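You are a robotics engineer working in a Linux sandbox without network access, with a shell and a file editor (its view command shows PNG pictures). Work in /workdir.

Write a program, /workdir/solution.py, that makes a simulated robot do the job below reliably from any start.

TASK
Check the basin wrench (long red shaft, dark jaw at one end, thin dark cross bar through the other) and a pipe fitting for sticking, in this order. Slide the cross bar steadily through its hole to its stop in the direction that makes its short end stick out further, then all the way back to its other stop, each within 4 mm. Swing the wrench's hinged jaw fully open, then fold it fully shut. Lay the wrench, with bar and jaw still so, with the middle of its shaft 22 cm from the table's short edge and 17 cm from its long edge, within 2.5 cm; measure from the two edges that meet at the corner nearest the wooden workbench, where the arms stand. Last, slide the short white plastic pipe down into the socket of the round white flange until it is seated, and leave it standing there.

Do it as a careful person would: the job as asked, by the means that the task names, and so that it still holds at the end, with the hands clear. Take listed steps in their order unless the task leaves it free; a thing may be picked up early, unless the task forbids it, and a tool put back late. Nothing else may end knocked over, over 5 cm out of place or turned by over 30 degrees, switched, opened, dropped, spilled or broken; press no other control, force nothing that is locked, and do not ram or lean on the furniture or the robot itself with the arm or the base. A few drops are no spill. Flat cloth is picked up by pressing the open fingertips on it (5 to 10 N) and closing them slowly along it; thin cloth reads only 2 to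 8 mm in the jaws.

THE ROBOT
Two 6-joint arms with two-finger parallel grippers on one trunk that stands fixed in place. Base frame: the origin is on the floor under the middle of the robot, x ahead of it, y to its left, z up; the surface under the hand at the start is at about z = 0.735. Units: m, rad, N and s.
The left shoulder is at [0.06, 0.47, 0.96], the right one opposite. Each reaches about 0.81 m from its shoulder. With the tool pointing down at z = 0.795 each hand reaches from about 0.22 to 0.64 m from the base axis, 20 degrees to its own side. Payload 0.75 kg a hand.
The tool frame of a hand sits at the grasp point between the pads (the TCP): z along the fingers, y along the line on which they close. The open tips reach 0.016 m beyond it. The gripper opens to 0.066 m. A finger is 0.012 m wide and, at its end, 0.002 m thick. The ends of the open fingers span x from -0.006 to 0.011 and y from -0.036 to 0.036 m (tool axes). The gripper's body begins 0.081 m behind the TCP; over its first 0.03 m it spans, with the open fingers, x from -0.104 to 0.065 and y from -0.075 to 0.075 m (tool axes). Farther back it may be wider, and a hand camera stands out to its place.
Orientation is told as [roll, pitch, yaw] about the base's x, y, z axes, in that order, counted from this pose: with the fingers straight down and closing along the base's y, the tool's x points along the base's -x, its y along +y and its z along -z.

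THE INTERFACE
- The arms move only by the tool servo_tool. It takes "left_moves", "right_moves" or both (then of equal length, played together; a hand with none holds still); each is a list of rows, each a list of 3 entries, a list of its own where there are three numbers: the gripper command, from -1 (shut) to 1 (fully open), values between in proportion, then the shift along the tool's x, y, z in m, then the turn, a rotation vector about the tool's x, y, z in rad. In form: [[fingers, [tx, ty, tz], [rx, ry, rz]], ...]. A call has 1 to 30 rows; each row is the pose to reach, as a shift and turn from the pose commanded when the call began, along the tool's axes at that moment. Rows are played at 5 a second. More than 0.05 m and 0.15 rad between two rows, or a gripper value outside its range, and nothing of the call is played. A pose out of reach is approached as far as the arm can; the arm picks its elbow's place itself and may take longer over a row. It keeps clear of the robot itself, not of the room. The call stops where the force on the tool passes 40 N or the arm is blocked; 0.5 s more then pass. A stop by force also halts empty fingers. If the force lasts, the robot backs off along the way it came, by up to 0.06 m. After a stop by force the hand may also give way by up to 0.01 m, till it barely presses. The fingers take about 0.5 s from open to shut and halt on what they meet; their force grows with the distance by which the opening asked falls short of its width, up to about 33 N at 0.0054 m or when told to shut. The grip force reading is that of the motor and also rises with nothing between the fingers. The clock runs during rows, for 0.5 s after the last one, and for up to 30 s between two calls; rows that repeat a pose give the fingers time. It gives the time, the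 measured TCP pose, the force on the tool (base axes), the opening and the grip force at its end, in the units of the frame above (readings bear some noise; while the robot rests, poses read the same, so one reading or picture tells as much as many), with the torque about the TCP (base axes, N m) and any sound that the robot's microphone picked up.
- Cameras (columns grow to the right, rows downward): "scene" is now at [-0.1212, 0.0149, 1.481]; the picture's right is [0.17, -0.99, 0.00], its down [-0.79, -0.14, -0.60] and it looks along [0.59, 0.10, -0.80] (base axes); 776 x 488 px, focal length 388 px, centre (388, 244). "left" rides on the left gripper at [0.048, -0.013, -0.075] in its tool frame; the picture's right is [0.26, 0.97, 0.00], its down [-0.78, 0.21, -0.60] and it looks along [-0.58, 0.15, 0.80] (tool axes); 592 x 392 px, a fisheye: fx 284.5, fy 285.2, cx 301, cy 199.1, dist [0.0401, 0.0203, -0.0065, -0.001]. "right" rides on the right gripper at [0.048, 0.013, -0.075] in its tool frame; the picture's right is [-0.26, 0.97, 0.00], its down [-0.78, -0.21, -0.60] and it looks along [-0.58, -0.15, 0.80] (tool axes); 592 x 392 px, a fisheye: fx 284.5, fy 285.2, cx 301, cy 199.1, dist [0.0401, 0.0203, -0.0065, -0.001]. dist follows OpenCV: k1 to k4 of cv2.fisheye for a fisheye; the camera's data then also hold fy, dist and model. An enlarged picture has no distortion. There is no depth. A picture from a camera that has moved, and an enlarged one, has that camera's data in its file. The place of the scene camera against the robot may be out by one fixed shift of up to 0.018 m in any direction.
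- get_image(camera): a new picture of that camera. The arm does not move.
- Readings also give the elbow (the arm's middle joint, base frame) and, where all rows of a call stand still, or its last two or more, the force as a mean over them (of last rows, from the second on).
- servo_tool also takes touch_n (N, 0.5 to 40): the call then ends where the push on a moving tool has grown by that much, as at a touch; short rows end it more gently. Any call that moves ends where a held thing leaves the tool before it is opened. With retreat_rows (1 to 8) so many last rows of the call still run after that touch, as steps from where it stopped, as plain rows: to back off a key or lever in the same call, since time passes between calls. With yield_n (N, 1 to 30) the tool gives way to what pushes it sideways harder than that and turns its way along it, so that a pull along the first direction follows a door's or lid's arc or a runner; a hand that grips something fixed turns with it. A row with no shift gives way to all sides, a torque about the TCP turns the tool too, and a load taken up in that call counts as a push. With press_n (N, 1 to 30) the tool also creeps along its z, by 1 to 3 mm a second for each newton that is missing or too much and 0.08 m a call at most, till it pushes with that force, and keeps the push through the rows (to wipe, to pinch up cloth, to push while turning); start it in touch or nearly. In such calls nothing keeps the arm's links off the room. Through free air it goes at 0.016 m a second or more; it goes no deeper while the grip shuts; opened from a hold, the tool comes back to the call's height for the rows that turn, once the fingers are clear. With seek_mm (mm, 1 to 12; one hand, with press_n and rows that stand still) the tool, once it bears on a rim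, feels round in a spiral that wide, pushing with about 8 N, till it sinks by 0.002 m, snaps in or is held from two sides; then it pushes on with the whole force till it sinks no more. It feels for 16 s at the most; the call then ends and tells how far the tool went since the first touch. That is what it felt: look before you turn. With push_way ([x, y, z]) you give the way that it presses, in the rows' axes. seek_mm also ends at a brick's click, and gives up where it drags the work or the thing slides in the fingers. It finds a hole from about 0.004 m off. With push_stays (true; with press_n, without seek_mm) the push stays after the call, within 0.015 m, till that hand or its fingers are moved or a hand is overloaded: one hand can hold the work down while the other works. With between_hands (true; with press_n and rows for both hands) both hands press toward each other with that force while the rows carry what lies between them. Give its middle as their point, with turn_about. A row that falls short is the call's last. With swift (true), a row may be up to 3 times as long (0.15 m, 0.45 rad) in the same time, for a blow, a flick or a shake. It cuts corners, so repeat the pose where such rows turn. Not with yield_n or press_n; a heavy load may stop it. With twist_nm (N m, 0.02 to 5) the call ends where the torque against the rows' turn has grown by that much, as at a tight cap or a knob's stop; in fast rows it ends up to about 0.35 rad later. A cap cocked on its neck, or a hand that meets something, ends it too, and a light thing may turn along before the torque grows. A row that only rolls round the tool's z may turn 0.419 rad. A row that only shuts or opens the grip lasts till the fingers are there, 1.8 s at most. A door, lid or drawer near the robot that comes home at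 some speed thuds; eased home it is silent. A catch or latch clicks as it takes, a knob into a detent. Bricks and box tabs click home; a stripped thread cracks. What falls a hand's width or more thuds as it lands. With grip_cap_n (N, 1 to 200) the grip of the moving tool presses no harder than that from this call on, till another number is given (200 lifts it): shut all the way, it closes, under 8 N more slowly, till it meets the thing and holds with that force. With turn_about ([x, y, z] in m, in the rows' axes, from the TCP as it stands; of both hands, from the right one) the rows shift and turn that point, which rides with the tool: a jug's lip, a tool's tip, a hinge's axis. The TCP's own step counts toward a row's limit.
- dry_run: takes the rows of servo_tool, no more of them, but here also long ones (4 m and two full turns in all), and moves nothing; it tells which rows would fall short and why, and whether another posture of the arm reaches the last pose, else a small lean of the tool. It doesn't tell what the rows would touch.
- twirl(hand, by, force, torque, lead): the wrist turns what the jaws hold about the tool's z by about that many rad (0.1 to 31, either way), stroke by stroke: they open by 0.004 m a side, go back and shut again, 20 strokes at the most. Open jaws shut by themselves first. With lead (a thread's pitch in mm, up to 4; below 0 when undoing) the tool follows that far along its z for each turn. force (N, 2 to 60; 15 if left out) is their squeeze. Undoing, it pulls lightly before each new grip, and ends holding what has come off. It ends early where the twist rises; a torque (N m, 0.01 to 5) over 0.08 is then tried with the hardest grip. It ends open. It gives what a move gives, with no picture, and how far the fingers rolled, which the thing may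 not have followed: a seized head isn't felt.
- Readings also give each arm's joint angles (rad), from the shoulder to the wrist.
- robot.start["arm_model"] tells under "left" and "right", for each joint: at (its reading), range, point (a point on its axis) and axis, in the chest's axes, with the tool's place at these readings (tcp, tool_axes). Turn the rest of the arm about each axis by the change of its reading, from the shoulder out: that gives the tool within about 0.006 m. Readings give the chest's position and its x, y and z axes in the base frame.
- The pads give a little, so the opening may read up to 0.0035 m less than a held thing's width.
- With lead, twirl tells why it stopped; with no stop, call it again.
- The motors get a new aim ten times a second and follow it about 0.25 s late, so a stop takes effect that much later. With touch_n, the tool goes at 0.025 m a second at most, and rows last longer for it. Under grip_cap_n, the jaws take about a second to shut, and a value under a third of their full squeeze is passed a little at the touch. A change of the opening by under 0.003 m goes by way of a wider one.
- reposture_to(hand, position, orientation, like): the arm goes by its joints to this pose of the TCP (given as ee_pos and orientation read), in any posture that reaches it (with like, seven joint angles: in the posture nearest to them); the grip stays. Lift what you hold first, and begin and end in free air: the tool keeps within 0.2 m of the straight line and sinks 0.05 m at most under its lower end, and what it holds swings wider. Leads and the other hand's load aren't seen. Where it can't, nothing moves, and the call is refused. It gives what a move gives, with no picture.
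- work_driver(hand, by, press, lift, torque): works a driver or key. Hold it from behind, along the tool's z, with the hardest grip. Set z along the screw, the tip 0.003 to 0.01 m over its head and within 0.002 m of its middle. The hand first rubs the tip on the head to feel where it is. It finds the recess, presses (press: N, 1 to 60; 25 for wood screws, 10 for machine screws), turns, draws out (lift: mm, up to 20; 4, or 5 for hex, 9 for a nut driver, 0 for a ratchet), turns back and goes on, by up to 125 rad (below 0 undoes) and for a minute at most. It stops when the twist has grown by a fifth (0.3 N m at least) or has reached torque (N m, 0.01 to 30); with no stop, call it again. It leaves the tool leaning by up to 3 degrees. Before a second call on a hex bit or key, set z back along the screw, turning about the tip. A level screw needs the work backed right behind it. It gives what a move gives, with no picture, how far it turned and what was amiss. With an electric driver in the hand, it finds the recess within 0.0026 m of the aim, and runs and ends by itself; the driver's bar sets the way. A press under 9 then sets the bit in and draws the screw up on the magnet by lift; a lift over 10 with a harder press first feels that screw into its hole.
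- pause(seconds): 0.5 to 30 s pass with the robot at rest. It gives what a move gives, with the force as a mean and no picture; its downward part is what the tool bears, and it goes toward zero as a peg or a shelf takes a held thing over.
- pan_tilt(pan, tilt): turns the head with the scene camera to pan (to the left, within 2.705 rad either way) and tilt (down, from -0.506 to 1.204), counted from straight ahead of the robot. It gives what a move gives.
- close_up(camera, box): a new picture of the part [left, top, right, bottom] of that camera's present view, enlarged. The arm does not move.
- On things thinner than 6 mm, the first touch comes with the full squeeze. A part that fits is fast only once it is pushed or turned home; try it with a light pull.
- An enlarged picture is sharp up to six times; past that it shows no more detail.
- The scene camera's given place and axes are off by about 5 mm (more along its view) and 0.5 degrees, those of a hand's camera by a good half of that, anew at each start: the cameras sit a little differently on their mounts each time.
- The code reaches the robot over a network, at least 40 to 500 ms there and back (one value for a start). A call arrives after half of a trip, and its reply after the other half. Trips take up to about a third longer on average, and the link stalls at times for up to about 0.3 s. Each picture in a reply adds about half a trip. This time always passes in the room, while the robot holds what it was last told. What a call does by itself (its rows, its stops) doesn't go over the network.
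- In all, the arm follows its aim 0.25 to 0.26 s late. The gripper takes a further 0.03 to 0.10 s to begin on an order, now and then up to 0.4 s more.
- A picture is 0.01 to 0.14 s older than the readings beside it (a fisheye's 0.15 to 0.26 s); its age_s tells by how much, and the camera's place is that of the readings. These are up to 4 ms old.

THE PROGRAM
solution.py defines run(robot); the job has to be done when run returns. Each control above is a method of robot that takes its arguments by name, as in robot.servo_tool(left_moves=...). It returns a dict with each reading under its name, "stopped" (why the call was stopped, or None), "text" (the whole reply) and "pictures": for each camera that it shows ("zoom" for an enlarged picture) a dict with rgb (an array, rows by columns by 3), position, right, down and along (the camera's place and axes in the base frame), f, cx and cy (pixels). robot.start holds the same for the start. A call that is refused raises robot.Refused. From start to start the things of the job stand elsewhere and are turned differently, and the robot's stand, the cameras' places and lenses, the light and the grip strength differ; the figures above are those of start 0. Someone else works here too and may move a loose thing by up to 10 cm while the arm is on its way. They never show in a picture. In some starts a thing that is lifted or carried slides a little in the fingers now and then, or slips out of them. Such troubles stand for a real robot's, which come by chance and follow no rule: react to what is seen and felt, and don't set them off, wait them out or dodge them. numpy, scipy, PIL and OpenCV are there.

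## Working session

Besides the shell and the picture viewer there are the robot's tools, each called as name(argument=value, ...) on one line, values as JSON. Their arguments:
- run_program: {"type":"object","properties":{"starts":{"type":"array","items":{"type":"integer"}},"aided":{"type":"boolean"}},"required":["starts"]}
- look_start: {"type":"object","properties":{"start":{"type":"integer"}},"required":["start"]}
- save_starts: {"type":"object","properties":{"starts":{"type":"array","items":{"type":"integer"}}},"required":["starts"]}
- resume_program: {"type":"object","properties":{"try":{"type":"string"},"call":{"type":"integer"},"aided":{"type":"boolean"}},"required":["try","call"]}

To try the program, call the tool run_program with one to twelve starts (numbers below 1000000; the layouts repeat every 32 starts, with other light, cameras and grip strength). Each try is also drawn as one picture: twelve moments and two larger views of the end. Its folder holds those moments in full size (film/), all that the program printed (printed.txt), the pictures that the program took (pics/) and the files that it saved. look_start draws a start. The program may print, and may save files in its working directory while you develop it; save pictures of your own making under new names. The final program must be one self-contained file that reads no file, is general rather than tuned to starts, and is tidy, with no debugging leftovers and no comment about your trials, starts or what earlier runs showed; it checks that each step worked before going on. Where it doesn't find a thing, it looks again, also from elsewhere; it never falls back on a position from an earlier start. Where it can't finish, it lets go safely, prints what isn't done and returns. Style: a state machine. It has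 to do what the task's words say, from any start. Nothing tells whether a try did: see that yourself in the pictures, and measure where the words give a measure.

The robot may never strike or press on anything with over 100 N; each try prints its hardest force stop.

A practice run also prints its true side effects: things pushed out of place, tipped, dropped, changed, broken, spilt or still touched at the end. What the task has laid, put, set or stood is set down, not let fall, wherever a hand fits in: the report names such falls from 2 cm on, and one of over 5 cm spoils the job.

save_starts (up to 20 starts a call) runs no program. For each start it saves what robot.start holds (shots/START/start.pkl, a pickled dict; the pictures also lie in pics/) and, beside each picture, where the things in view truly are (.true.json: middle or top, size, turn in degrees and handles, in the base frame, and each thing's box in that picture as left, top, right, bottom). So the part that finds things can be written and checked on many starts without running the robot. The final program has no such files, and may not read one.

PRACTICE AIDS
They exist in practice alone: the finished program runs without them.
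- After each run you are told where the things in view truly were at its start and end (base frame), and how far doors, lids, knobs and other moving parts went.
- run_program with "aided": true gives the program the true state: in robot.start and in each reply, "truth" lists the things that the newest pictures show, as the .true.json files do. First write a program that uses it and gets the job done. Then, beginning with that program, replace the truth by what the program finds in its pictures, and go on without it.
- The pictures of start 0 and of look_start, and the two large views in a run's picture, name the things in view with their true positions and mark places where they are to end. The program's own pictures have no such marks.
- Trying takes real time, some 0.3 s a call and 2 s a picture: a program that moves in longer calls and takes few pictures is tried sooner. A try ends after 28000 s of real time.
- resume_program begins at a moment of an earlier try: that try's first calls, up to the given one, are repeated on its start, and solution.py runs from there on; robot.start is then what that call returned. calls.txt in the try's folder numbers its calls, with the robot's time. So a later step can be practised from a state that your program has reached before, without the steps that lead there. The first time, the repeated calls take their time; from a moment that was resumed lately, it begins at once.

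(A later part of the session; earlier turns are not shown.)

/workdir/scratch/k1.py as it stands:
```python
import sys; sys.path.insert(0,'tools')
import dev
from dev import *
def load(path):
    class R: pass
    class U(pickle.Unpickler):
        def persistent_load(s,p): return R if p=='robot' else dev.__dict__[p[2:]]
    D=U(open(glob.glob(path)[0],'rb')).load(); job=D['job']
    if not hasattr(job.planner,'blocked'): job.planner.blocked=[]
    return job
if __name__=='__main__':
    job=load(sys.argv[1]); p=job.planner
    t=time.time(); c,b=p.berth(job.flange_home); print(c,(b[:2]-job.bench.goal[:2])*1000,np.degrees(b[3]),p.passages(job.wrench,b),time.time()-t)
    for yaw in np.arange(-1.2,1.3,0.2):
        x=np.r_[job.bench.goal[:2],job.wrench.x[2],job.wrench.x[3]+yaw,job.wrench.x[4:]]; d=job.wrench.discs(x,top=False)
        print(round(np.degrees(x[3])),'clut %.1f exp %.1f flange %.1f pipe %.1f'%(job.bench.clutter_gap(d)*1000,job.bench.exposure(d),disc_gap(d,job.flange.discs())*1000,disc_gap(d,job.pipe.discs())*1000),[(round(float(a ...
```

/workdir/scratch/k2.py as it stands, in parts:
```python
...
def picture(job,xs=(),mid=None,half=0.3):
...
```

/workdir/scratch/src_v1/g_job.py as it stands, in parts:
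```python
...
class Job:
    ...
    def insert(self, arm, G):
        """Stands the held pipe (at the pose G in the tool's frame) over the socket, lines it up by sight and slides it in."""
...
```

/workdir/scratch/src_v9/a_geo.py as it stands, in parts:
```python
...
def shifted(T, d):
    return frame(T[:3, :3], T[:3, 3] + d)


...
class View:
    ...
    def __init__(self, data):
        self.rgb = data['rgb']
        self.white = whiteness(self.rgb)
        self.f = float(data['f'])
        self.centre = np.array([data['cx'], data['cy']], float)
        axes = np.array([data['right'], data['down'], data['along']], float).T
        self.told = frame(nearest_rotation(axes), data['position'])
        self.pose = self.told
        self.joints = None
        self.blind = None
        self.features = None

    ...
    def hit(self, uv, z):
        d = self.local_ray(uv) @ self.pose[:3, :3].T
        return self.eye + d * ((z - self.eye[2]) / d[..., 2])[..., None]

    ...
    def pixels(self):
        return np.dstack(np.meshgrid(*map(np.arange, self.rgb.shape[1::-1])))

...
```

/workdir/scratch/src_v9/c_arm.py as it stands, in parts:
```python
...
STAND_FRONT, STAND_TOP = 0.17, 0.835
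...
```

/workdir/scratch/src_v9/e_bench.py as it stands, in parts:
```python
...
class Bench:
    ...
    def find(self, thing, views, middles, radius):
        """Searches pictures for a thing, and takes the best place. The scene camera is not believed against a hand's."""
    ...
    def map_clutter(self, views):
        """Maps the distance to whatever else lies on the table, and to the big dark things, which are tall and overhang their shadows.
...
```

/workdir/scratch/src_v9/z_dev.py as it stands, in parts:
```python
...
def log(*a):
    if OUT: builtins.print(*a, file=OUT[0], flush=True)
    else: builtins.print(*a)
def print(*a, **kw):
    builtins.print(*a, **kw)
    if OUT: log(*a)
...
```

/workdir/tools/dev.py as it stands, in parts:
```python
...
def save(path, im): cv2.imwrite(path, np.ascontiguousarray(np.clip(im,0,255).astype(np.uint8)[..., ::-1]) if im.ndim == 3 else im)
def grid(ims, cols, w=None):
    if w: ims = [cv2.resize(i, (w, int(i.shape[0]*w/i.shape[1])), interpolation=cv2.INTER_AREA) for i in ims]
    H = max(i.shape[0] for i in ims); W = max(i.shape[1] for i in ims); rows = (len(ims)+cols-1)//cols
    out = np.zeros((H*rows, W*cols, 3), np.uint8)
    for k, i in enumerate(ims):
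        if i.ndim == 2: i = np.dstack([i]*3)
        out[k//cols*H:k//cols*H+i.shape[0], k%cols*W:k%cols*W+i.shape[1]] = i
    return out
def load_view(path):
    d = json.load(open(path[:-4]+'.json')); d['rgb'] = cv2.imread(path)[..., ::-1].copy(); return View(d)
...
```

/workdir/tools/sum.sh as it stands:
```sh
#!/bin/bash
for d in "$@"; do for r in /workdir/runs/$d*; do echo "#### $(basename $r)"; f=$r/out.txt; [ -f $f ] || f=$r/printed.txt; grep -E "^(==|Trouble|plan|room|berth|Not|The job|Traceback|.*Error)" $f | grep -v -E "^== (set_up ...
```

```bash
cd /workdir && W=200 tools/sum.sh 057_start241; ls runs/057_start241 | tr '\n' ' '; cat scratch/k2.py | head -40; grep -l clutter scratch/*.py | tr '\n' ' '
```

```text
#### 057_start241
== survey W 357,60,745 y46 t0 | 0.008 | 0.2 | P 390,-124,746 y102 t0 | F 447,20,751 y87 t0
== slide_bar_out W 357,60,745 y46 t0 | 0.008 | 0.2 | P 390,-124,746 y102 t0 | F 447,20,751 y87 t0
plan basin wrench 1 0.0 right [61. 43. 86.  0. 51. 99.]
== slide_bar_back W 361,60,745 y48 t0 | 0.03 | -0.0 | P 390,-124,746 y102 t0 | F 447,20,751 y87 t0
plan basin wrench 1 0.06 right [58. 42. 87.  0. 51. 94.]
== swing_jaw W 363,66,745 y48 t0 | 0.0001 | 0.0 | P 390,-124,746 y102 t0 | F 447,20,751 y87 t0
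plan basin wrench 2 0.08 left [37. 51. 69. -0. 60. -5.]
== lay_wrench W 359,69,745 y47 t0 | 0.0001 | 0.1 | P 390,-124,746 y102 t0 | F 447,20,751 y87 t0
berth 2.54 [0. 8.] 46.0
plan flange 0 0.49 left [ 53.  48.  80. -28.  25.  46.]
plan basin wrench 0 0.5 left [ 53.  46.  79.   0.  55. 100.]
== check_wrench W 411,47,745 y46 t0 | 0.0 | 5.1 | P 390,-124,746 y102 t0 | F 470,9,751 y87 t0
== survey W 411,47,745 y46 t0 | 0.0 | 5.1 | P 390,-124,746 y102 t0 | F 470,9,751 y87 t0
== swing_jaw W 411,47,745 y46 t0 | 0.0 | 5.1 | P 390,-124,746 y102 t0 | F 470,9,751 y87 t0
plan basin wrench 2 0.92 left [35. 47. 79.  3. 31. -7.]
== lay_wrench W 405,51,745 y44 t0 | 0.0 | 0.1 | P 390,-124,746 y102 t0 | F 470,9,751 y87 t0
room 2.72 1.39 [ 0.37993327  0.09076263  0.744       0.76301008 -0.00005053  0.00596275]
plan basin wrench 0 1.22 left [49. 54. 63.  0. 63. 93.]
berth 0.88 [0. 8.] 44.0
plan basin wrench 0 0.49 left [49. 46. 79.  0. 55. 93.]
== check_wrench W 416,44,745 y44 t0 | 0.0003 | 7.4 | P 390,-124,746 y102 t0 | F 470,9,751 y87 t0
== survey W 416,44,745 y44 t0 | 0.0003 | 7.4 | P 390,-124,746 y102 t0 | F 470,9,751 y87 t0
== swing_jaw W 416,44,745 y44 t0 | 0.0003 | 7.4 | P 390,-124,746 y102 t0 | F 470,9,751 y87 t0
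plan basin wrench 2 0.99 left [35. 49. 75.  3. 33. -7.]
== lay_wrench W 412,45,745 y42 t0 | 0.0003 | 0.3 | P 390,-124,746 y102 t0 | F 470,9,751 y87 t0
room 3.24 1.7 [0.38758073 0.10456822 0.744      0.93443644 0.00024251 0.01437973]
plan basin wrench 0 1.52 left [50. 56. 59.  0. 65. 92.]
berth 0.68 [0. 4.] 42.0
plan basin wrench 0 0.56 left [ 48.  46.  80.  -0.  54. -78.]
== check_wrench W 415,44,745 y41 t0 | 0.0011 | 2.6 | P 390,-124,746 y102 t0 | F 470,9,751 y87 t0
== survey W 415,44,745 y41 t0 | 0.0011 | 2.6 | P 390,-124,746 y102 t0 | F 470,9,751 y87 t0
== seat_pipe W 415,44,745 y41 t0 | 0.0011 | 2.6 | P 390,-124,746 y102 t0 | F 470,9,751 y87 t0
plan white pipe 0 0.83 right [  33.   38.  104.   52.   39. -111.]
== find_socket W 415,44,745 y41 t0 | 0.0011 | 2.6 | P 490,15,839 y14 t92 | F 470,9,751 y87 t0
== enter_socket W 415,44,745 y41 t0 | 0.0011 | 2.6 | P 490,15,842 y17 t93 | F 470,9,751 y87 t0
== push_home W 415,44,745 y41 t0 | 0.0011 | 2.6 | P 480,13,815 y-161 t75 | F 468,9,751 y87 t0
== check_all W 415,44,745 y41 t0 | 0.0011 | 2.6 | P 468,12,796 y-67 t90 | F 468,12,751 y86 t0
The job is done.
calls.txt ck_050_survey.pkl ck_058_slide_bar_out.pkl ck_072_slide_bar_back.pkl ck_086_swing_jaw.pkl ck_103_lay_wrench.pkl ck_139_check_wrench.pkl ck_146_survey.pkl ck_155_swing_jaw.pkl ck_172_lay_wrench.pkl ck_206_check_wrench.pkl ck_210_survey.pkl ck_220_swing_jaw.pkl ck_236_lay_wrench.pkl ck_271_check_wrench.pkl ck_273_survey.pkl ck_282_seat_pipe.pkl ck_293_find_socket.pkl ck_295_enter_socket.pkl ck_300_push_home.pkl ck_309_check_all.pkl film film.png log.pkl out.txt pics printed.txt solution.py trace.txt import sys; sys.path.insert(0,'tools'); sys.path.insert(0,'scratch')
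import dev
from dev import *
from k1 import load
def picture(job,xs=(),mid=None,half=0.3):
    b=job.bench; mid=b.goal[:2] if mid is None else mid
    rgb,_=b.whole.from_above(MAP_MIDDLE,MAP_CELLS,MAP_CELL,TABLE); im=rgb.copy()
    k=3; im=cv2.resize(im,None,fx=k,fy=k,interpolation=cv2.INTER_CUBIC)
    for (dist,top),col in zip(b.clutter,((255,255,0),(255,0,255))):
        m=cv2.resize((dist<0).astype(np.uint8),None,fx=k,fy=k,interpolation=cv2.INTER_NEAREST)
        cv2.drawContours(im,cv2.findContours(m,cv2.RETR_LIST,cv2.CHAIN_APPROX_NONE)[0],-1,col,1)
    def px(p): return (((p[:2]-MAP_MIDDLE)/MAP_CELL+MAP_CELLS+0.5)*k).round().astype(int).tolist()
    for (th,x),col in zip(xs,itertools.cycle([(0,255,0),(0,128,255),(255,0,0)])):
        for d in th.discs(x): cv2.circle(im,px(d),int(d[3]/MAP_CELL*k),col,1)
    c=px(mid); h=int(half/MAP_CELL*k)
    return im[max(0,c[1]-h):c[1]+h,max(0,c[0]-h):c[0]+h][::-1]
if __name__=='__main__':
    job=load(sys.argv[1]); c,b=job.planner.berth(job.flange_home)
    o=b.copy(); o[3]=np.radians(70); o[:2]=job.bench.goal[:2]
    save('scratch/o.png',picture(job,[(job.wrench,b),(job.wrench,o)]))
scratch/final_v9.py scratch/k1.py scratch/k2.py scratch/m10.py scratch/m2.py scratch/s3.py scratch/s4.py scratch/t1.py scratch/t2.py scratch/t3.py 
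```

```bash
cd /workdir && cat > scratch/k3.py <<'E'
import sys; sys.path.insert(0,'tools'); sys.path.insert(0,'scratch')
from k2 import *
job=load('runs/057_start241/ck_103*'); b=job.bench
print('lift',b.lift,b.goal)
c,berth=job.planner.berth(job.flange_home)
ims=[picture(job,[(job.wrench,berth)],mid=np.array([0.5,0.1]),half=0.2)]
def scene(p):
    v=load_view(p); v.pose=shifted(v.told,Z*b.lift); v.blind=v.hit(v.pixels(),STAND_TOP)[...,0]<STAND_FRONT+0.005; return v
for n in ['072','073','076','079','081','082','083','084','086','088','089','090']:
    j=json.load(open(f'runs/056_start241/pics/{n}_zoom.json')); print(n,np.round(j['position'],3),round(j['f']),round(j['cx']),round(j['cy']))
tiles=[scene(f'runs/056_start241/pics/{n}_zoom.png') for n in ('082','083','084')]
b.find(job.wrench,tiles,b.middles,0.25); print(job.wrench.x)
b.map_clutter(tiles); b.whole=tiles[0]
ims.append(picture(job,[(job.wrench,job.wrench.x)],mid=np.array([0.5,0.1]),half=0.2))
ims.append(cv2.resize(tiles[0].rgb,None,fx=1.2,fy=1.2))
save('scratch/o.png',np.vstack([grid(ims[:2],2),grid([ims[2]],1,1200)]))
E
python3 scratch/k3.py
```

```text
lift 0.0014213036032502124 [0.40905858 0.03993901 0.735     ]
072 [-0.114  0.     1.488] 4685 484 -172
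073 [-0.114  0.     1.488] 2598 2 -133
076 [ 0.348 -0.161  0.97 ] 228 298 347
079 [ 0.261 -0.011  0.882] 228 298 347
081 [-0.114  0.     1.488] 984 386 108
082 [-0.114  0.     1.488] 984 0 108
083 [-0.114  0.     1.488] 984 776 108
084 [-0.114  0.     1.488] 1201 482 4
086 [-0.114  0.     1.488] 1299 557 44
088 [-0.114  0.     1.488] 4685 484 -172
089 [-0.114  0.     1.488] 2598 2 -133
090 [-0.114  0.     1.488] 2598 2 -133
   find basin wrench [(0.38, 0.7, [0.396, 0.099]), (0.13, 0.47, [0.41, 0.114]), (0.06, 0.27, [0.54, -0.048]), (0.06, 0.28, [0.509, -0.053]), (0.06, 0.26, [0.524, -0.066])]
   parts [0.65, 0.86, 0.92] [ 0.1  0.1  0.   1.   0.3 12. ] slide 7.9 jaw -0.4 -0.1 0.93
[ 0.39683734  0.10012772  0.744       0.8137502   0.00794779 -0.00157574]
```

View /workdir/scratch/o.png

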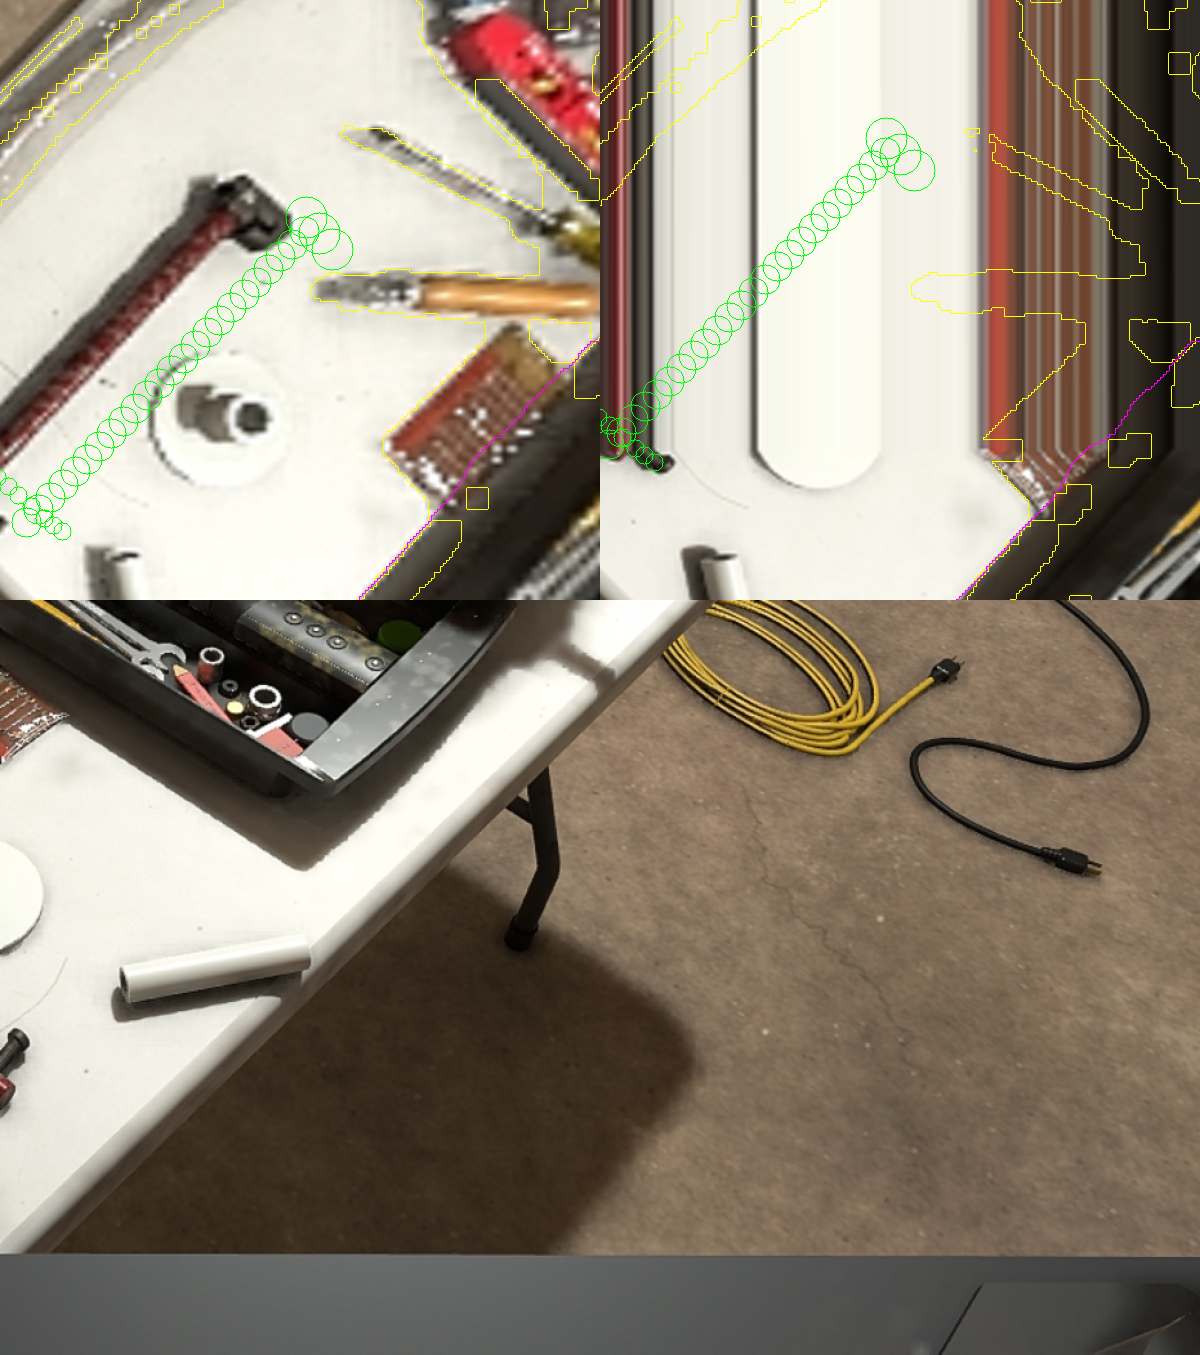

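```bash
cd /workdir && grep -n -E "^(==|plan|berth|room|off|   (lifted|carried|set|held))" runs/057_start241/out.txt | sed -n 14,62p | cut -c1-190; sed -n 1,150p src/d_things.py
```

```text
72:berth 2.54 [0. 8.] 46.0
73:plan flange 0 0.49 left [ 53.  48.  80. -28.  25.  46.]
78:   held 0.0321 [ 0.6  0.6 -0.9 -1.6 -1.2  3.2] W 359,69,745 y47 t0 | 0.0001 | 0.1 | P 390,-124,746 y102 t0 | F 448,21,751 y87 t0
79:   lifted 0.018 [-1.6  0.1 -2.9  1.3  1.3 -1.5] W 359,69,745 y47 t0 | 0.0001 | 0.1 | P 390,-124,746 y102 t0 | F 446,21,766 y87 t0
80:   carried [-0.6  0.2 -0.2 -1.8 -4.2  0.1] 0.0321 W 359,69,745 y47 t0 | 0.0001 | 0.1 | P 390,-124,746 y102 t0 | F 469,8,769 y87 t0
81:   set [1.  1.  0.2 2.7 1.4 2.8] W 359,69,745 y47 t0 | 0.0001 | 0.1 | P 390,-124,746 y102 t0 | F 470,9,751 y87 t0
83:plan basin wrench 0 0.5 left [ 53.  46.  79.   0.  55. 100.]
89:   held 0.0167 [-0.4  0.   0.9  0.6  0.6 -0.5] W 359,69,745 y47 t0 | 0.0 | 0.1 | P 390,-124,746 y102 t0 | F 470,9,751 y87 t0
90:   lifted 0.018 [ 0.4 -1.8  1.2 -8.  -3.8 -4.7] W 360,68,764 y46 t1 | 0.0 | 0.1 | P 390,-124,746 y102 t0 | F 470,9,751 y87 t0
91:   carried [-0.1  1.8 -1.7  1.1  5.2  6.2] 0.0167 W 413,48,761 y47 t0 | -0.0 | 0.0 | P 390,-124,746 y102 t0 | F 470,9,751 y87 t0
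92:   set [-1.8  0.5 -0.1  5.4  4.2 -3.5] W 411,47,745 y46 t0 | 0.0 | 5.1 | P 390,-124,746 y102 t0 | F 470,9,751 y87 t0
95:== check_wrench W 411,47,745 y46 t0 | 0.0 | 5.1 | P 390,-124,746 y102 t0 | F 470,9,751 y87 t0
98:off goal [-2.7  6.1]
103:== survey W 411,47,745 y46 t0 | 0.0 | 5.1 | P 390,-124,746 y102 t0 | F 470,9,751 y87 t0
110:== swing_jaw W 411,47,745 y46 t0 | 0.0 | 5.1 | P 390,-124,746 y102 t0 | F 470,9,751 y87 t0
111:plan basin wrench 2 0.92 left [35. 47. 79.  3. 31. -7.]
117:   held 0.0266 [-1.  -0.3 -1.   2.8  0.9 -2.2] W 411,47,745 y46 t0 | 0.0 | 5.3 | P 390,-124,746 y102 t0 | F 470,9,751 y87 t0
125:== lay_wrench W 405,51,745 y44 t0 | 0.0 | 0.1 | P 390,-124,746 y102 t0 | F 470,9,751 y87 t0
126:room 2.72 1.39 [ 0.37993327  0.09076263  0.744       0.76301008 -0.00005053  0.00596275]
127:plan basin wrench 0 1.22 left [49. 54. 63.  0. 63. 93.]
133:   held 0.0168 [ 1.5 -0.3  0.5 -3.3 -5.1 -1.4] W 405,51,745 y44 t0 | 0.0004 | 0.0 | P 390,-124,746 y102 t0 | F 470,9,751 y87 t0
134:   carried [ 0.3 -2.6 -0.1 -5.1 -4.4  3.3] 0.0168 W 384,86,745 y44 t0 | 0.0004 | 0.0 | P 390,-124,746 y102 t0 | F 470,9,751 y87 t0
135:   set [-0.1 -1.5 -0.3 -6.4 -2.9 -1.7] W 383,87,745 y44 t0 | 0.0004 | 0.0 | P 390,-124,746 y102 t0 | F 470,9,751 y87 t0
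138:berth 0.88 [0. 8.] 44.0
139:plan basin wrench 0 0.49 left [49. 46. 79.  0. 55. 93.]
145:   held 0.0166 [-0.6 -0.5  0.2  1.  -1.  -1.1] W 383,87,745 y44 t0 | 0.0003 | 0.0 | P 390,-124,746 y102 t0 | F 470,9,751 y87 t0
146:   lifted 0.018 [ 1.1 -2.8  1.7 -7.8 -7.8  1.8] W 385,85,765 y44 t1 | 0.0003 | 0.0 | P 390,-124,746 y102 t0 | F 470,9,751 y87 t0
147:   carried [-0.5 -3.  -0.7 -3.1 -3.1  1.8] 0.0166 W 413,44,763 y44 t0 | 0.0003 | 0.0 | P 390,-124,746 y102 t0 | F 470,9,751 y87 t0
148:   set [ 3.3 -2.8  1.6 -5.3 -7.8  1.3] W 417,44,747 y44 t1 | 0.0003 | 5.4 | P 390,-124,746 y102 t0 | F 470,9,751 y87 t0
151:== check_wrench W 416,44,745 y44 t0 | 0.0003 | 7.4 | P 390,-124,746 y102 t0 | F 470,9,751 y87 t0
154:off goal [2.8 3.1]
157:== survey W 416,44,745 y44 t0 | 0.0003 | 7.4 | P 390,-124,746 y102 t0 | F 470,9,751 y87 t0
165:== swing_jaw W 416,44,745 y44 t0 | 0.0003 | 7.4 | P 390,-124,746 y102 t0 | F 470,9,751 y87 t0
166:plan basin wrench 2 0.99 left [35. 49. 75.  3. 33. -7.]
172:   held 0.0263 [ 2.1 -0.8  1.7 -6.8 -6.9 -1.7] W 417,44,745 y44 t0 | 0.0003 | 9.6 | P 390,-124,746 y102 t0 | F 470,9,751 y87 t0
180:== lay_wrench W 412,45,745 y42 t0 | 0.0003 | 0.3 | P 390,-124,746 y102 t0 | F 470,9,751 y87 t0
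181:room 3.24 1.7 [0.38758073 0.10456822 0.744      0.93443644 0.00024251 0.01437973]
182:plan basin wrench 0 1.52 left [50. 56. 59.  0. 65. 92.]
188:   held 0.0168 [ 1.6  0.5  0.3 -4.6 -0.2 -2.2] W 413,45,745 y42 t0 | 0.0004 | 0.3 | P 390,-124,746 y102 t0 | F 470,9,751 y87 t0
189:   carried [ 0.3 -1.  -0.1 -1.8 -1.8 -7.4] 0.0168 W 391,100,745 y53 t0 | 0.0004 | 0.3 | P 390,-124,746 y102 t0 | F 470,9,751 y87 t0
190:   set [ 1.2  0.7  0.  -0.5 -1.6  0.6] W 392,102,745 y53 t0 | 0.0004 | 0.3 | P 390,-124,746 y102 t0 | F 470,9,751 y87 t0
193:berth 0.68 [0. 4.] 42.0
194:plan basin wrench 0 0.56 left [ 48.  46.  80.  -0.  54. -78.]
200:   held 0.0167 [ 1.3 -1.9  0.3 -1.8 -1.4  3. ] W 395,99,745 y54 t0 | 0.0011 | 0.3 | P 390,-124,746 y102 t0 | F 470,9,751 y87 t0
201:   lifted 0.018 [ 0.4 -1.2 -0.1 -3.5 -1.4 -5.3] W 394,100,762 y53 t3 | 0.0011 | 0.3 | P 390,-124,746 y102 t0 | F 470,9,751 y87 t0
202:   carried [ 1.   0.7 -0.4 -2.2 -0.9  9.1] 0.0167 W 416,45,761 y42 t6 | 0.0011 | 2.5 | P 390,-124,746 y102 t0 | F 470,9,751 y87 t0
203:   set [-0.7 -0.1  1.1  0.   0.1 -5.6] W 415,44,745 y41 t0 | 0.0011 | 2.7 | P 390,-124,746 y102 t0 | F 470,9,751 y87 t0
206:== check_wrench W 415,44,745 y41 t0 | 0.0011 | 2.6 | P 390,-124,746 y102 t0 | F 470,9,751 y87 t0
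209:off goal [1.2 3.7]
# ---------------------------------------------------------------- the things

class Chart:
    """A view as seen from above, to try a thing at all places of a square at once."""

    def __init__(self, view, thing, middle, radius):
        self.view, self.thing, self.middle = view, thing, np.array(middle[:2])
        self.n, self.pad = int(radius / thing.cell), int(thing.size / thing.cell) + 4
        self.layers, self.answers = {}, {}

    def layer(self, level):
        if level not in self.layers:
            rgb, shown = self.view.from_above(self.middle, self.n + self.pad, self.thing.cell, TABLE + 0.008 * level + 0.001)
            features = edge_features(rgb)
            slopes = [cv2.Sobel(features, cv2.CV_32F, dx, 1 - dx) / 8 for dx in (1, 0)]
            self.layers[level] = shown, *slopes, self.thing.paint(cv2.blur(rgb, (3, 3)), self.view.white)
        return self.layers[level]

    def answer(self, level, kind, way):
        """Where there is an edge of this kind that faces this way; with no kind, where the colour suits."""
        if (level, kind, way) not in self.answers:
            shown, gx, gy, value = self.layer(level)
            if kind is not None:
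                gx, gy = gx[..., kind], gy[..., kind]
                slope = gx ** 2 + gy ** 2 + 1e-6
                facing = -(gx * np.cos(way * np.pi / 12) + gy * np.sin(way * np.pi / 12)) / np.sqrt(slope)
                value = (facing if kind == PALE else np.maximum(facing, 0)) ** 10 * slope / (1 + slope)
            self.answers[level, kind, way] = np.dstack([value * shown, shown]).astype(np.float32)
        return self.answers[level, kind, way]

    def tally(self, points, kinds=None, angles=0.0):
        """The mean answer at these points, for each shift of them; it fades where too few of them are in view."""
        size = 2 * self.n + 1
        cells = np.clip(np.round((points[:, :2] - self.middle) / self.thing.cell).astype(int) + self.pad, 0, 2 * self.pad)
        levels = np.round((points[:, 2] - TABLE) / 0.008).astype(int)
        ways = np.round(angles * 12 / np.pi).astype(int) % 24
        total = np.zeros((size, size, 2), np.float32)
        for r, c, *key in np.broadcast(cells[:, 1], cells[:, 0], levels, kinds, ways):
            total += self.answer(*key)[r:r + size, c:c + size]
        return total[..., 0] / np.maximum(total[..., 1], max(0.55 * total[self.n, self.n, 1], 0.2 * len(points)))


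class Thing:
    """A thing that lies flat; x holds its x, y, z and yaw, and whatever else of it can move."""

    cell = 0.002
    reaches = (0.006, 0.003, 0.002, 0.001)
    period = 2 * np.pi
    weight = 0.0

    def __init__(self):
        self.x = np.array(self.rest, float)
        self.placed = False
        self.misses = []

    def poses(self, x):
        return [flat_frame(*x[:4])] * len(self.bodies)

    @property
    def pose(self):
        return flat_frame(*self.x[:4])

    def paint(self, rgb, white):
        """How well colours suit the thing, from 0 to 1."""
        L = np.log(rgb + 6.0) - np.log(white + 6.0)
        return np.clip((L.mean(-1) + 1.5) / 0.5, 0, 1) * np.clip((0.55 - np.ptp(L, axis=-1)) / 0.2, 0, 1)

    def likeness(self, chart, poses):
        """How much each place of a chart looks like the thing, from 0 to 1."""
        view = chart.view
        samples = outline(view, self.bodies, poses)
        samples = samples[::1 + len(samples) // 130]
        points = placed(samples, poses)
        along = view.hit(view.project(placed(samples, poses, 0.001)), points[:, 2]) - points
        edges = chart.tally(points, samples[:, 7].astype(int), np.arctan2(along[:, 0], -along[:, 1]))
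        return edges * chart.tally(apply(poses[0], self.core)) ** 2

    def search(self, view, middle, radius, swing=np.pi, count=4, allowed=None):
        """Rough places within a square where a picture looks like the thing, the best first, each with its likeness."""
        chart = Chart(view, self, middle, radius)
        step = 1.6 * self.cell / self.size
        n = int(min(swing, self.period / 2) / step + 0.5)
        yaws = self.x[3] + np.arange(-n, n + 1) * step
        s = np.arange(-chart.n, chart.n + 1) * self.cell
        places = np.dstack(np.meshgrid(middle[0] + s, middle[1] + s))
        best, turns = np.zeros((2, len(s), len(s)))
        for yaw in yaws:
            score = self.likeness(chart, self.poses(np.r_[middle[:2], self.x[2], yaw, self.x[4:]]))
            turns[score > best] = yaw
            best = np.maximum(best, score)
        if allowed is not None:
            best *= allowed(places, turns)
        found = []
        for _ in range(count):
            r, c = np.unravel_index(best.argmax(), best.shape)
            found.append((best[r, c], np.r_[places[r, c], self.x[2], turns[r, c], self.x[4:]]))
            cv2.circle(best, (int(c), int(r)), 2 if radius < 0.05 else 6, 0, -1)
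        return found

    def fit(self, views, guess, reaches=None):
        return Fit(views, self.bodies, self.poses, guess, self.spread, reaches or self.reaches)

    def merit(self, view, fit):
        return fit.support()

    def sightings(self, views, *square, **options):
        """Fits to the views from the places that a search of the first one gives, the best first, each with its score."""
        found = [(likeness, self.fit(views, x)) for likeness, x in self.search(views[0], *square, **options) if likeness > 0.02]
        return sorted(((likeness * self.merit(views[0], fit), fit) for likeness, fit in found), key=first_of, reverse=True)

    def adopt(self, views, fit):
        self.x = fit.x

    def track(self, views):
        """Looks for the thing near its last place. Tells whether it is there."""
        keep('track', views, name=self.name, x=self.x, radius=0.025)  # dev
        found = self.sightings(views, self.x, 0.025, 0.25) + self.sightings(views, self.x, 0.005, 0.03, count=1)
        fits = [(self.merit(views[0], fit), fit) for score, fit in found if score > 0.45 * self.least_score]
        merit, fit = max(fits, key=first_of, default=(0, None))
        log('   track', self.name, [(round(float(score), 2), round(float(fit.support()), 2), ((fit.x - self.x)[:4] * 1000).round().tolist()) for score, fit in sorted(found, key=lambda f: -f[1].support())[:1]])  # dev
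        if merit > self.least_support:
            self.adopt(views, fit)
        return merit > self.least_support

    def in_depth(self, views, radius):
        """Its place, with the height, as views from several sides have it; None if they don't show it."""
        fits = []
        for height in (0, -0.005, 0.005):
            trial = copy.copy(self)
            trial.x = np.r_[self.x[:2], self.x[2] + height, self.x[3:]]
            fits += [Fit(views, self.bodies, self.poses, fit.x, np.r_[self.spread[:2], 0.005, self.spread[3:]], self.reaches)
                     for _, fit in trial.sightings(views, trial.x, radius, 0.12, count=2)[:1]]
        best = max(fits, key=Fit.support, default=None)
        log('   depth', [(round(float(f.support()), 2), round((f.x[2] - self.x[2]) * 1000, 1)) for f in fits])  # dev
        return best.x if best and best.support() > self.least_support else None

    def missed(self):
        self.misses.append(self.x)
        self.placed = not self.refuted(self.x)

    def refuted(self, x):
        """Whether a hand has twice failed to find it there."""
        return sum(norm(x[:2] - miss[:2]) < 0.02 for miss in self.misses) > 1

    def discs(self, x=None, top=True):
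        """The room that it takes, as rows of x, y, the height of its top or bottom, and a radius."""
        poses = self.poses(self.x if x is None else x)
        return np.vstack([np.c_[apply(T, d[:, :3])[:, :2], TABLE + d[:, 2] * top, d[:, 3]] for T, d in zip(poses, self.room)])
```

```bash
cd /workdir && cat > scratch/k4.py <<'E'
import sys; sys.path.insert(0,'tools'); sys.path.insert(0,'scratch')
from k2 import *
R=pickle.load(open('runs/057_start241/log.pkl','rb'))
T=R[-1]['truth']
for n,t in T.items():
    if t.get('centre') and t['centre'][0]<0.72 and t['centre'][2]>0.7: print(n,{k:v for k,v in t.items() if k not in('name','box')})
E
python3 scratch/k4.py | cut -c1-230; sed -n 150,260p src/d_things.py; ls runs | wc -l; ls runs/*/ck_*swing_jaw.pkl | cut -d/ -f2 | cut -d_ -f1 | uniq -c | tail -22
```

```text
wrench cross bar {'centre': [0.294, -0.012, 0.744], 'moves': 'slides', 'axis': [0.66, -0.75, 0.0], 'now': 0.0011, 'shut_open': [0.0, 0.03]}
wrench jaw {'centre': [0.532, 0.13, 0.746], 'moves': 'turns', 'axis': [0.0, 0.0, 1.0], 'pivot': [0.519, 0.14, 0.745], 'now': 2.6, 'shut_open': [0.0, 60.0]}
basin wrench {'centre': [0.415, 0.044, 0.745], 'size': [0.28, 0.02, 0.022], 'yaw': 41.0, 'tilt': 0, 'foot_top_z': [0.733, 0.757]}
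white pipe stub {'centre': [0.468, 0.012, 0.796], 'size': [0.11, 0.021, 0.021], 'yaw': -67.0, 'tilt': 90, 'foot_top_z': [0.741, 0.851]}
socket flange {'centre': [0.468, 0.012, 0.751], 'size': [0.09, 0.09, 0.032], 'yaw': 86.0, 'tilt': 0, 'foot_top_z': [0.735, 0.767]}
bagged supply tube {'centre': [0.379, 0.251, 0.745], 'size': [0.358, 0.058, 0.02], 'yaw': 43.0, 'tilt': 0, 'foot_top_z': [0.735, 0.755]}
large roller wheel {'centre': [0.535, 0.089, 0.747], 'moves': 'turns', 'axis': [-0.03, 0.65, 0.76], 'pivot': [0.535, 0.089, 0.747], 'now': -16.2, 'shut_open': [0.0, 360.0]}
brad box {'centre': [0.604, 0.318, 0.746], 'size': [0.054, 0.036, 0.022], 'yaw': 108.0, 'tilt': 0, 'foot_top_z': [0.735, 0.757]}
spline roller {'centre': [0.623, 0.092, 0.747], 'size': [0.191, 0.023, 0.023], 'yaw': 2.0, 'tilt': 40, 'foot_top_z': [0.731, 0.763]}
rubber eraser block {'centre': [0.552, -0.177, 0.747], 'size': [0.031, 0.03, 0.018], 'yaw': 35.0, 'tilt': 0, 'foot_top_z': [0.738, 0.756]}
solder spool {'centre': [0.681, 0.29, 0.756], 'size': [0.052, 0.052, 0.042], 'yaw': 5.0, 'tilt': 0, 'foot_top_z': [0.735, 0.777]}
torpedo level {'centre': [0.683, 0.199, 0.747], 'size': [0.221, 0.033, 0.024], 'yaw': 136.0, 'tilt': 0, 'foot_top_z': [0.735, 0.759]}
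rubber stopper {'centre': [0.574, -0.202, 0.746], 'size': [0.029, 0.029, 0.016], 'yaw': 45.0, 'tilt': 0, 'foot_top_z': [0.738, 0.754]}
midget wrench pouch {'centre': [0.622, 0.017, 0.738], 'size': [0.122, 0.064, 0.006], 'yaw': 43.0, 'tilt': 0, 'foot_top_z': [0.735, 0.741]}
large screwdriver {'centre': [0.639, 0.158, 0.748], 'size': [0.224, 0.023, 0.027], 'yaw': 153.0, 'tilt': 7, 'foot_top_z': [0.734, 0.763]}
carpenter pencil {'centre': [0.604, -0.139, 0.741], 'size': [0.065, 0.012, 0.006], 'yaw': 27.0, 'tilt': 0, 'foot_top_z': [0.738, 0.744]}
steel coupler {'centre': [0.604, -0.176, 0.744], 'size': [0.022, 0.022, 0.013], 'yaw': 45.0, 'tilt': 0, 'foot_top_z': [0.738, 0.751]}
amber screwdriver {'centre': [0.638, -0.074, 0.751], 'size': [0.186, 0.017, 0.02], 'yaw': -134.0, 'tilt': 30, 'foot_top_z': [0.738, 0.764]}
large socket {'centre': [0.637, -0.143, 0.748], 'size': [0.017, 0.017, 0.02], 'yaw': 45.0, 'tilt': 0, 'foot_top_z': [0.738, 0.758]}
small roller wheel {'centre': [0.711, 0.096, 0.747], 'moves': 'turns', 'axis': [-0.02, 0.65, 0.76], 'pivot': [0.711, 0.096, 0.747], 'now': -0.9, 'shut_open': [0.0, 360.0]}
half-inch wrench {'centre': [0.689, -0.041, 0.741], 'size': [0.188, 0.023, 0.007], 'yaw': 45.0, 'tilt': 0, 'foot_top_z': [0.738, 0.745]}
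green cap {'centre': [0.667, -0.279, 0.744], 'size': [0.032, 0.032, 0.012], 'yaw': 45.0, 'tilt': 0, 'foot_top_z': [0.738, 0.75]}
thin wrench {'centre': [0.695, -0.052, 0.745], 'size': [0.159, 0.018, 0.005], 'yaw': 41.0, 'tilt': 2, 'foot_top_z': [0.742, 0.748]}
square key {'centre': [0.58, -0.175, 0.742], 'size': [0.047, 0.011, 0.009], 'yaw': -56.0, 'tilt': 0, 'foot_top_z': [0.738, 0.747]}
dark nut {'centre': [0.588, -0.165, 0.741], 'size': [0.014, 0.012, 0.006], 'yaw': 45.0, 'tilt': 0, 'foot_top_z': [0.738, 0.744]}
brass slug {'centre': [0.6, -0.156, 0.741], 'size': [0.013, 0.013, 0.007], 'yaw': 45.0, 'tilt': 0, 'foot_top_z': [0.738, 0.745]}
small socket {'centre': [0.709, 0.002, 0.75], 'size': [0.016, 0.016, 0.016], 'yaw': 45.0, 'tilt': 0, 'foot_top_z': [0.742, 0.758]}

def spots(a, b, height, radius, n=1):
    return np.c_[np.linspace(a, b, n), np.full(n, height), np.full(n, radius)]


SLIDE, ANGLE = 4, 5
SHAFT_RADIUS = 0.0088
BAR_TRAVEL = 0.030
BAR_LINE = np.array([[-0.1210, -0.0218], [-0.1231, -0.0064], [-0.1238, 0.0166], [-0.1248, 0.0346],
                     [-0.1277, 0.0546], [-0.1341, 0.0766], [-0.1432, 0.1002]])
CAP_LENGTH = 0.0047
JAW_TRAVEL = np.radians(60)
JAW_PIVOT = np.array([0.1408, 0.0039, 0.001])


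def wrench_bodies():
    line = np.c_[BAR_LINE, np.full(len(BAR_LINE), -0.001)]
    shaft = [(rod([-0.14, 0, -0.001], [0.126, 0, 0.001], SHAFT_RADIUS), RED, 0.003),
             (prism([(0.125, -0.0082), (0.1396, -0.0082), (0.1396, 0.0082), (0.125, 0.0082)], -0.01, 0.012), DARK, 0.0015)]
    bar = [(rod(a, b, 0.0043, 16), DARK, 0.002) for a, b in zip(line, line[1:])]
    bar.append((rod(line[0], line[0] + CAP_LENGTH * unit(line[0] - line[1]), 0.0063, 24), DARK, 0.001))
    back = [(0.0008, 0.0122), (0.0109, 0.0082), (0.0121, -0.0307), (0.0026, -0.0399), (0.0002, -0.029)]
    hook = [(0.0026, -0.0399), (-0.0131, -0.0352), (-0.0142, -0.0196), (0.0002, -0.018)]
    jaw = [(prism(part, -0.0087, 0.0087), DARK, 0.0015) for part in (back, hook)]
    return [shaft, bar, jaw]


class Wrench(Thing):
    """Origin in the shaft's middle, x toward the jaw, y toward the bar's long end; the bar slides and the jaw turns."""

    name = 'basin wrench'
    size = 0.19
    cell = 0.003
    weight = 5.0
    rest = (0, 0, TABLE + 0.009, 0, 0.01, 0)
    spread = (0.01, 0.01, 0, 0.04, 0.01, 0.1)
    bodies = wrench_bodies()
    head = [bodies[0], [], bodies[2] + [(ring([0.0005, -0.0009, 0.0122], Z, 0.0039, 24), BRIGHT, 0.0007, Z)]]
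    core = np.linspace([-0.13, 0, 0], [0.12, 0, 0], 26)
    room = [spots((-0.133, 0), (0.135, 0), 0.02, 0.01, 24),
            np.vstack([spots(a, b, 0.014, 0.006, 3)[:2] for a, b in zip(BAR_LINE, BAR_LINE[1:])] + [spots(BAR_LINE[-1], 0, 0.014, 0.006)]),
            spots((0.002, 0.002), (-0.001, -0.026), 0.02, 0.014, 3)]
    least_score, least_support = 0.26, 0.4
    seen = None

    def merit(self, view, fit):
        """The shaft alone fits anywhere along itself, so the bar or the jaw must fit too."""
        return min(fit.support(), max(fit.support(1), fit.support(2)) - 0.04)

    def refined(self, views, fit):
        """The best fit with the bar and the jaw tried all along their ways. The shadow under the bar's cap passes for the cap,
        so a fit one cap further out wins if it is nearly as good."""
        for body, j, travel, low in ((1, SLIDE, BAR_TRAVEL, -0.25), (2, ANGLE, JAW_TRAVEL, -0.12)):
            if fit.support(body) > 0:
                starts = [np.where(np.arange(6) == j, value, fit.x) for value in np.linspace(0, travel, 5)]
                fit = max([fit] + [self.fit(views, x) for x in starts], key=lambda f: f.support() * (low < f.x[j] / travel < 1.12))
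        further = self.fit(views, fit.x + CAP_LENGTH * (np.arange(6) == SLIDE), (0.0015, 0.001))
        return further if further.support() > fit.support() - 0.045 or fit.x[SLIDE] < -CAP_LENGTH / 2 else fit

    def head_fit(self, views, x):
        """A fit to the head alone, whose bright rivet pins the hinge. In the whole, an error of length passes for a turn of the jaw."""
        starts = [np.r_[apply(flat_frame(*x[:4]), X * along), x[3:5], x[5] + along * swing]
                  for along in np.arange(-2, 3) * 0.002 for swing in (-30, 30)]
        return max((Fit(views, self.head, self.poses, start, (0.004, 0.004, 0, 0.01, 0, 0.1), FINE_REACHES[1:]) for start in starts),
                   key=lambda fit: fit.support(2))

    def adopt(self, views, fit):
        """A part that is not seen well stays as it was."""
        fit = self.refined(views, fit)
        head = self.head_fit(views, fit.x) if fit.support(2) > 0 else fit
        cap = apply(self.poses(fit.x)[1], [*BAR_LINE[0], 0])
        self.seen = {SLIDE: fit.support(1) > 0.5 and fit.doubt[SLIDE] < 0.001 and any(view.shows(cap) for view in views),
                     ANGLE: head.support(2) > 0.55 and head.doubt[ANGLE] < 0.02}
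        log('   parts', [round(float(fit.support(b)), 2) for b in range(3)], (fit.doubt * 1000).round(1), 'slide', round(fit.x[4] * 1000, 1), 'jaw', round(np.degrees(fit.x[5]), 1), round(np.degrees(head.x[5]), 1), round(float(head.support(2)), 2))  # dev
        self.x = np.where([self.seen.get(j, True) for j in range(6)], np.r_[fit.x[:ANGLE], head.x[ANGLE]], self.x)

    def poses(self, x):
        T = flat_frame(*x[:4])
        return [T, T @ frame(p=-Y * x[4]), T @ frame(turn(Z * x[5]), JAW_PIVOT)]

    def paint(self, rgb, white):
        L = np.log(rgb + 6.0) - np.log(white + 6.0)
        return np.clip((L[..., 0] - L[..., 1] - 0.15) / 0.25, 0, 1)


PIPE_LENGTH, PIPE_RADIUS = 0.110, 0.01065
PIPE_RIMS = (PIPE_RADIUS, PALE), (0.0079, DARK)
PIPE_SKIN = np.vstack([ring(X * x * PIPE_LENGTH, X, PIPE_RADIUS, 12) for x in np.linspace(-0.5, 0.5, 9)])


class Pipe(Thing):
    """Origin in its middle, x along it."""

    name = 'white pipe'
    size = 0.09
    period = np.pi
    rest = (0, 0, TABLE + PIPE_RADIUS, 0)
    spread = (0.01, 0.01, 0, 0.08)
    bodies = [[(rod(-X * PIPE_LENGTH / 2, X * PIPE_LENGTH / 2, PIPE_RADIUS), PALE, 0.002)]
              + [(ring(way * PIPE_LENGTH / 2, X, radius), kind, 0.0015, way) for way in (X, -X) for radius, kind in PIPE_RIMS]]
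    core = np.array([(x, y, 0) for x in np.linspace(-0.04, 0.04, 7) for y in (-0.007, 0, 0.007)])
    room = [spots((-0.046, 0), (0.046, 0), 2 * PIPE_RADIUS, 0.012, 9)]
    least_score, least_support = 0.19, 0.62
    halo = np.array([(x, y, 0) for x in np.linspace(-0.05, 0.05, 6) for y in (-0.03, -0.02, 0.02, 0.03)])
    beyond = np.array([(x, y, 0) for x in (0.068, 0.075, 0.082) for y in (-0.012, -0.006, 0, 0.006, 0.012)])

    def likeness(self, chart, poses):
        """Its shading runs along it, and stops at its ends."""
        grain, *ends = (chart.tally(apply(poses[0], points), PALE, yaw_of(poses[0]) + np.pi / 2)
                        for points in (self.core, self.beyond, -self.beyond))
        return super().likeness(chart, poses) * chart.tally(apply(poses[0], self.halo)) * grain * (1 - 0.8 * ends[0]) * (1 - 0.8 * ends[1])
174
      3 022
     10 028
      4 030
      5 031
      8 032
      6 035
      9 044
     13 045
     11 046
     13 048
      2 050
     15 054
     12 055
      3 057
```

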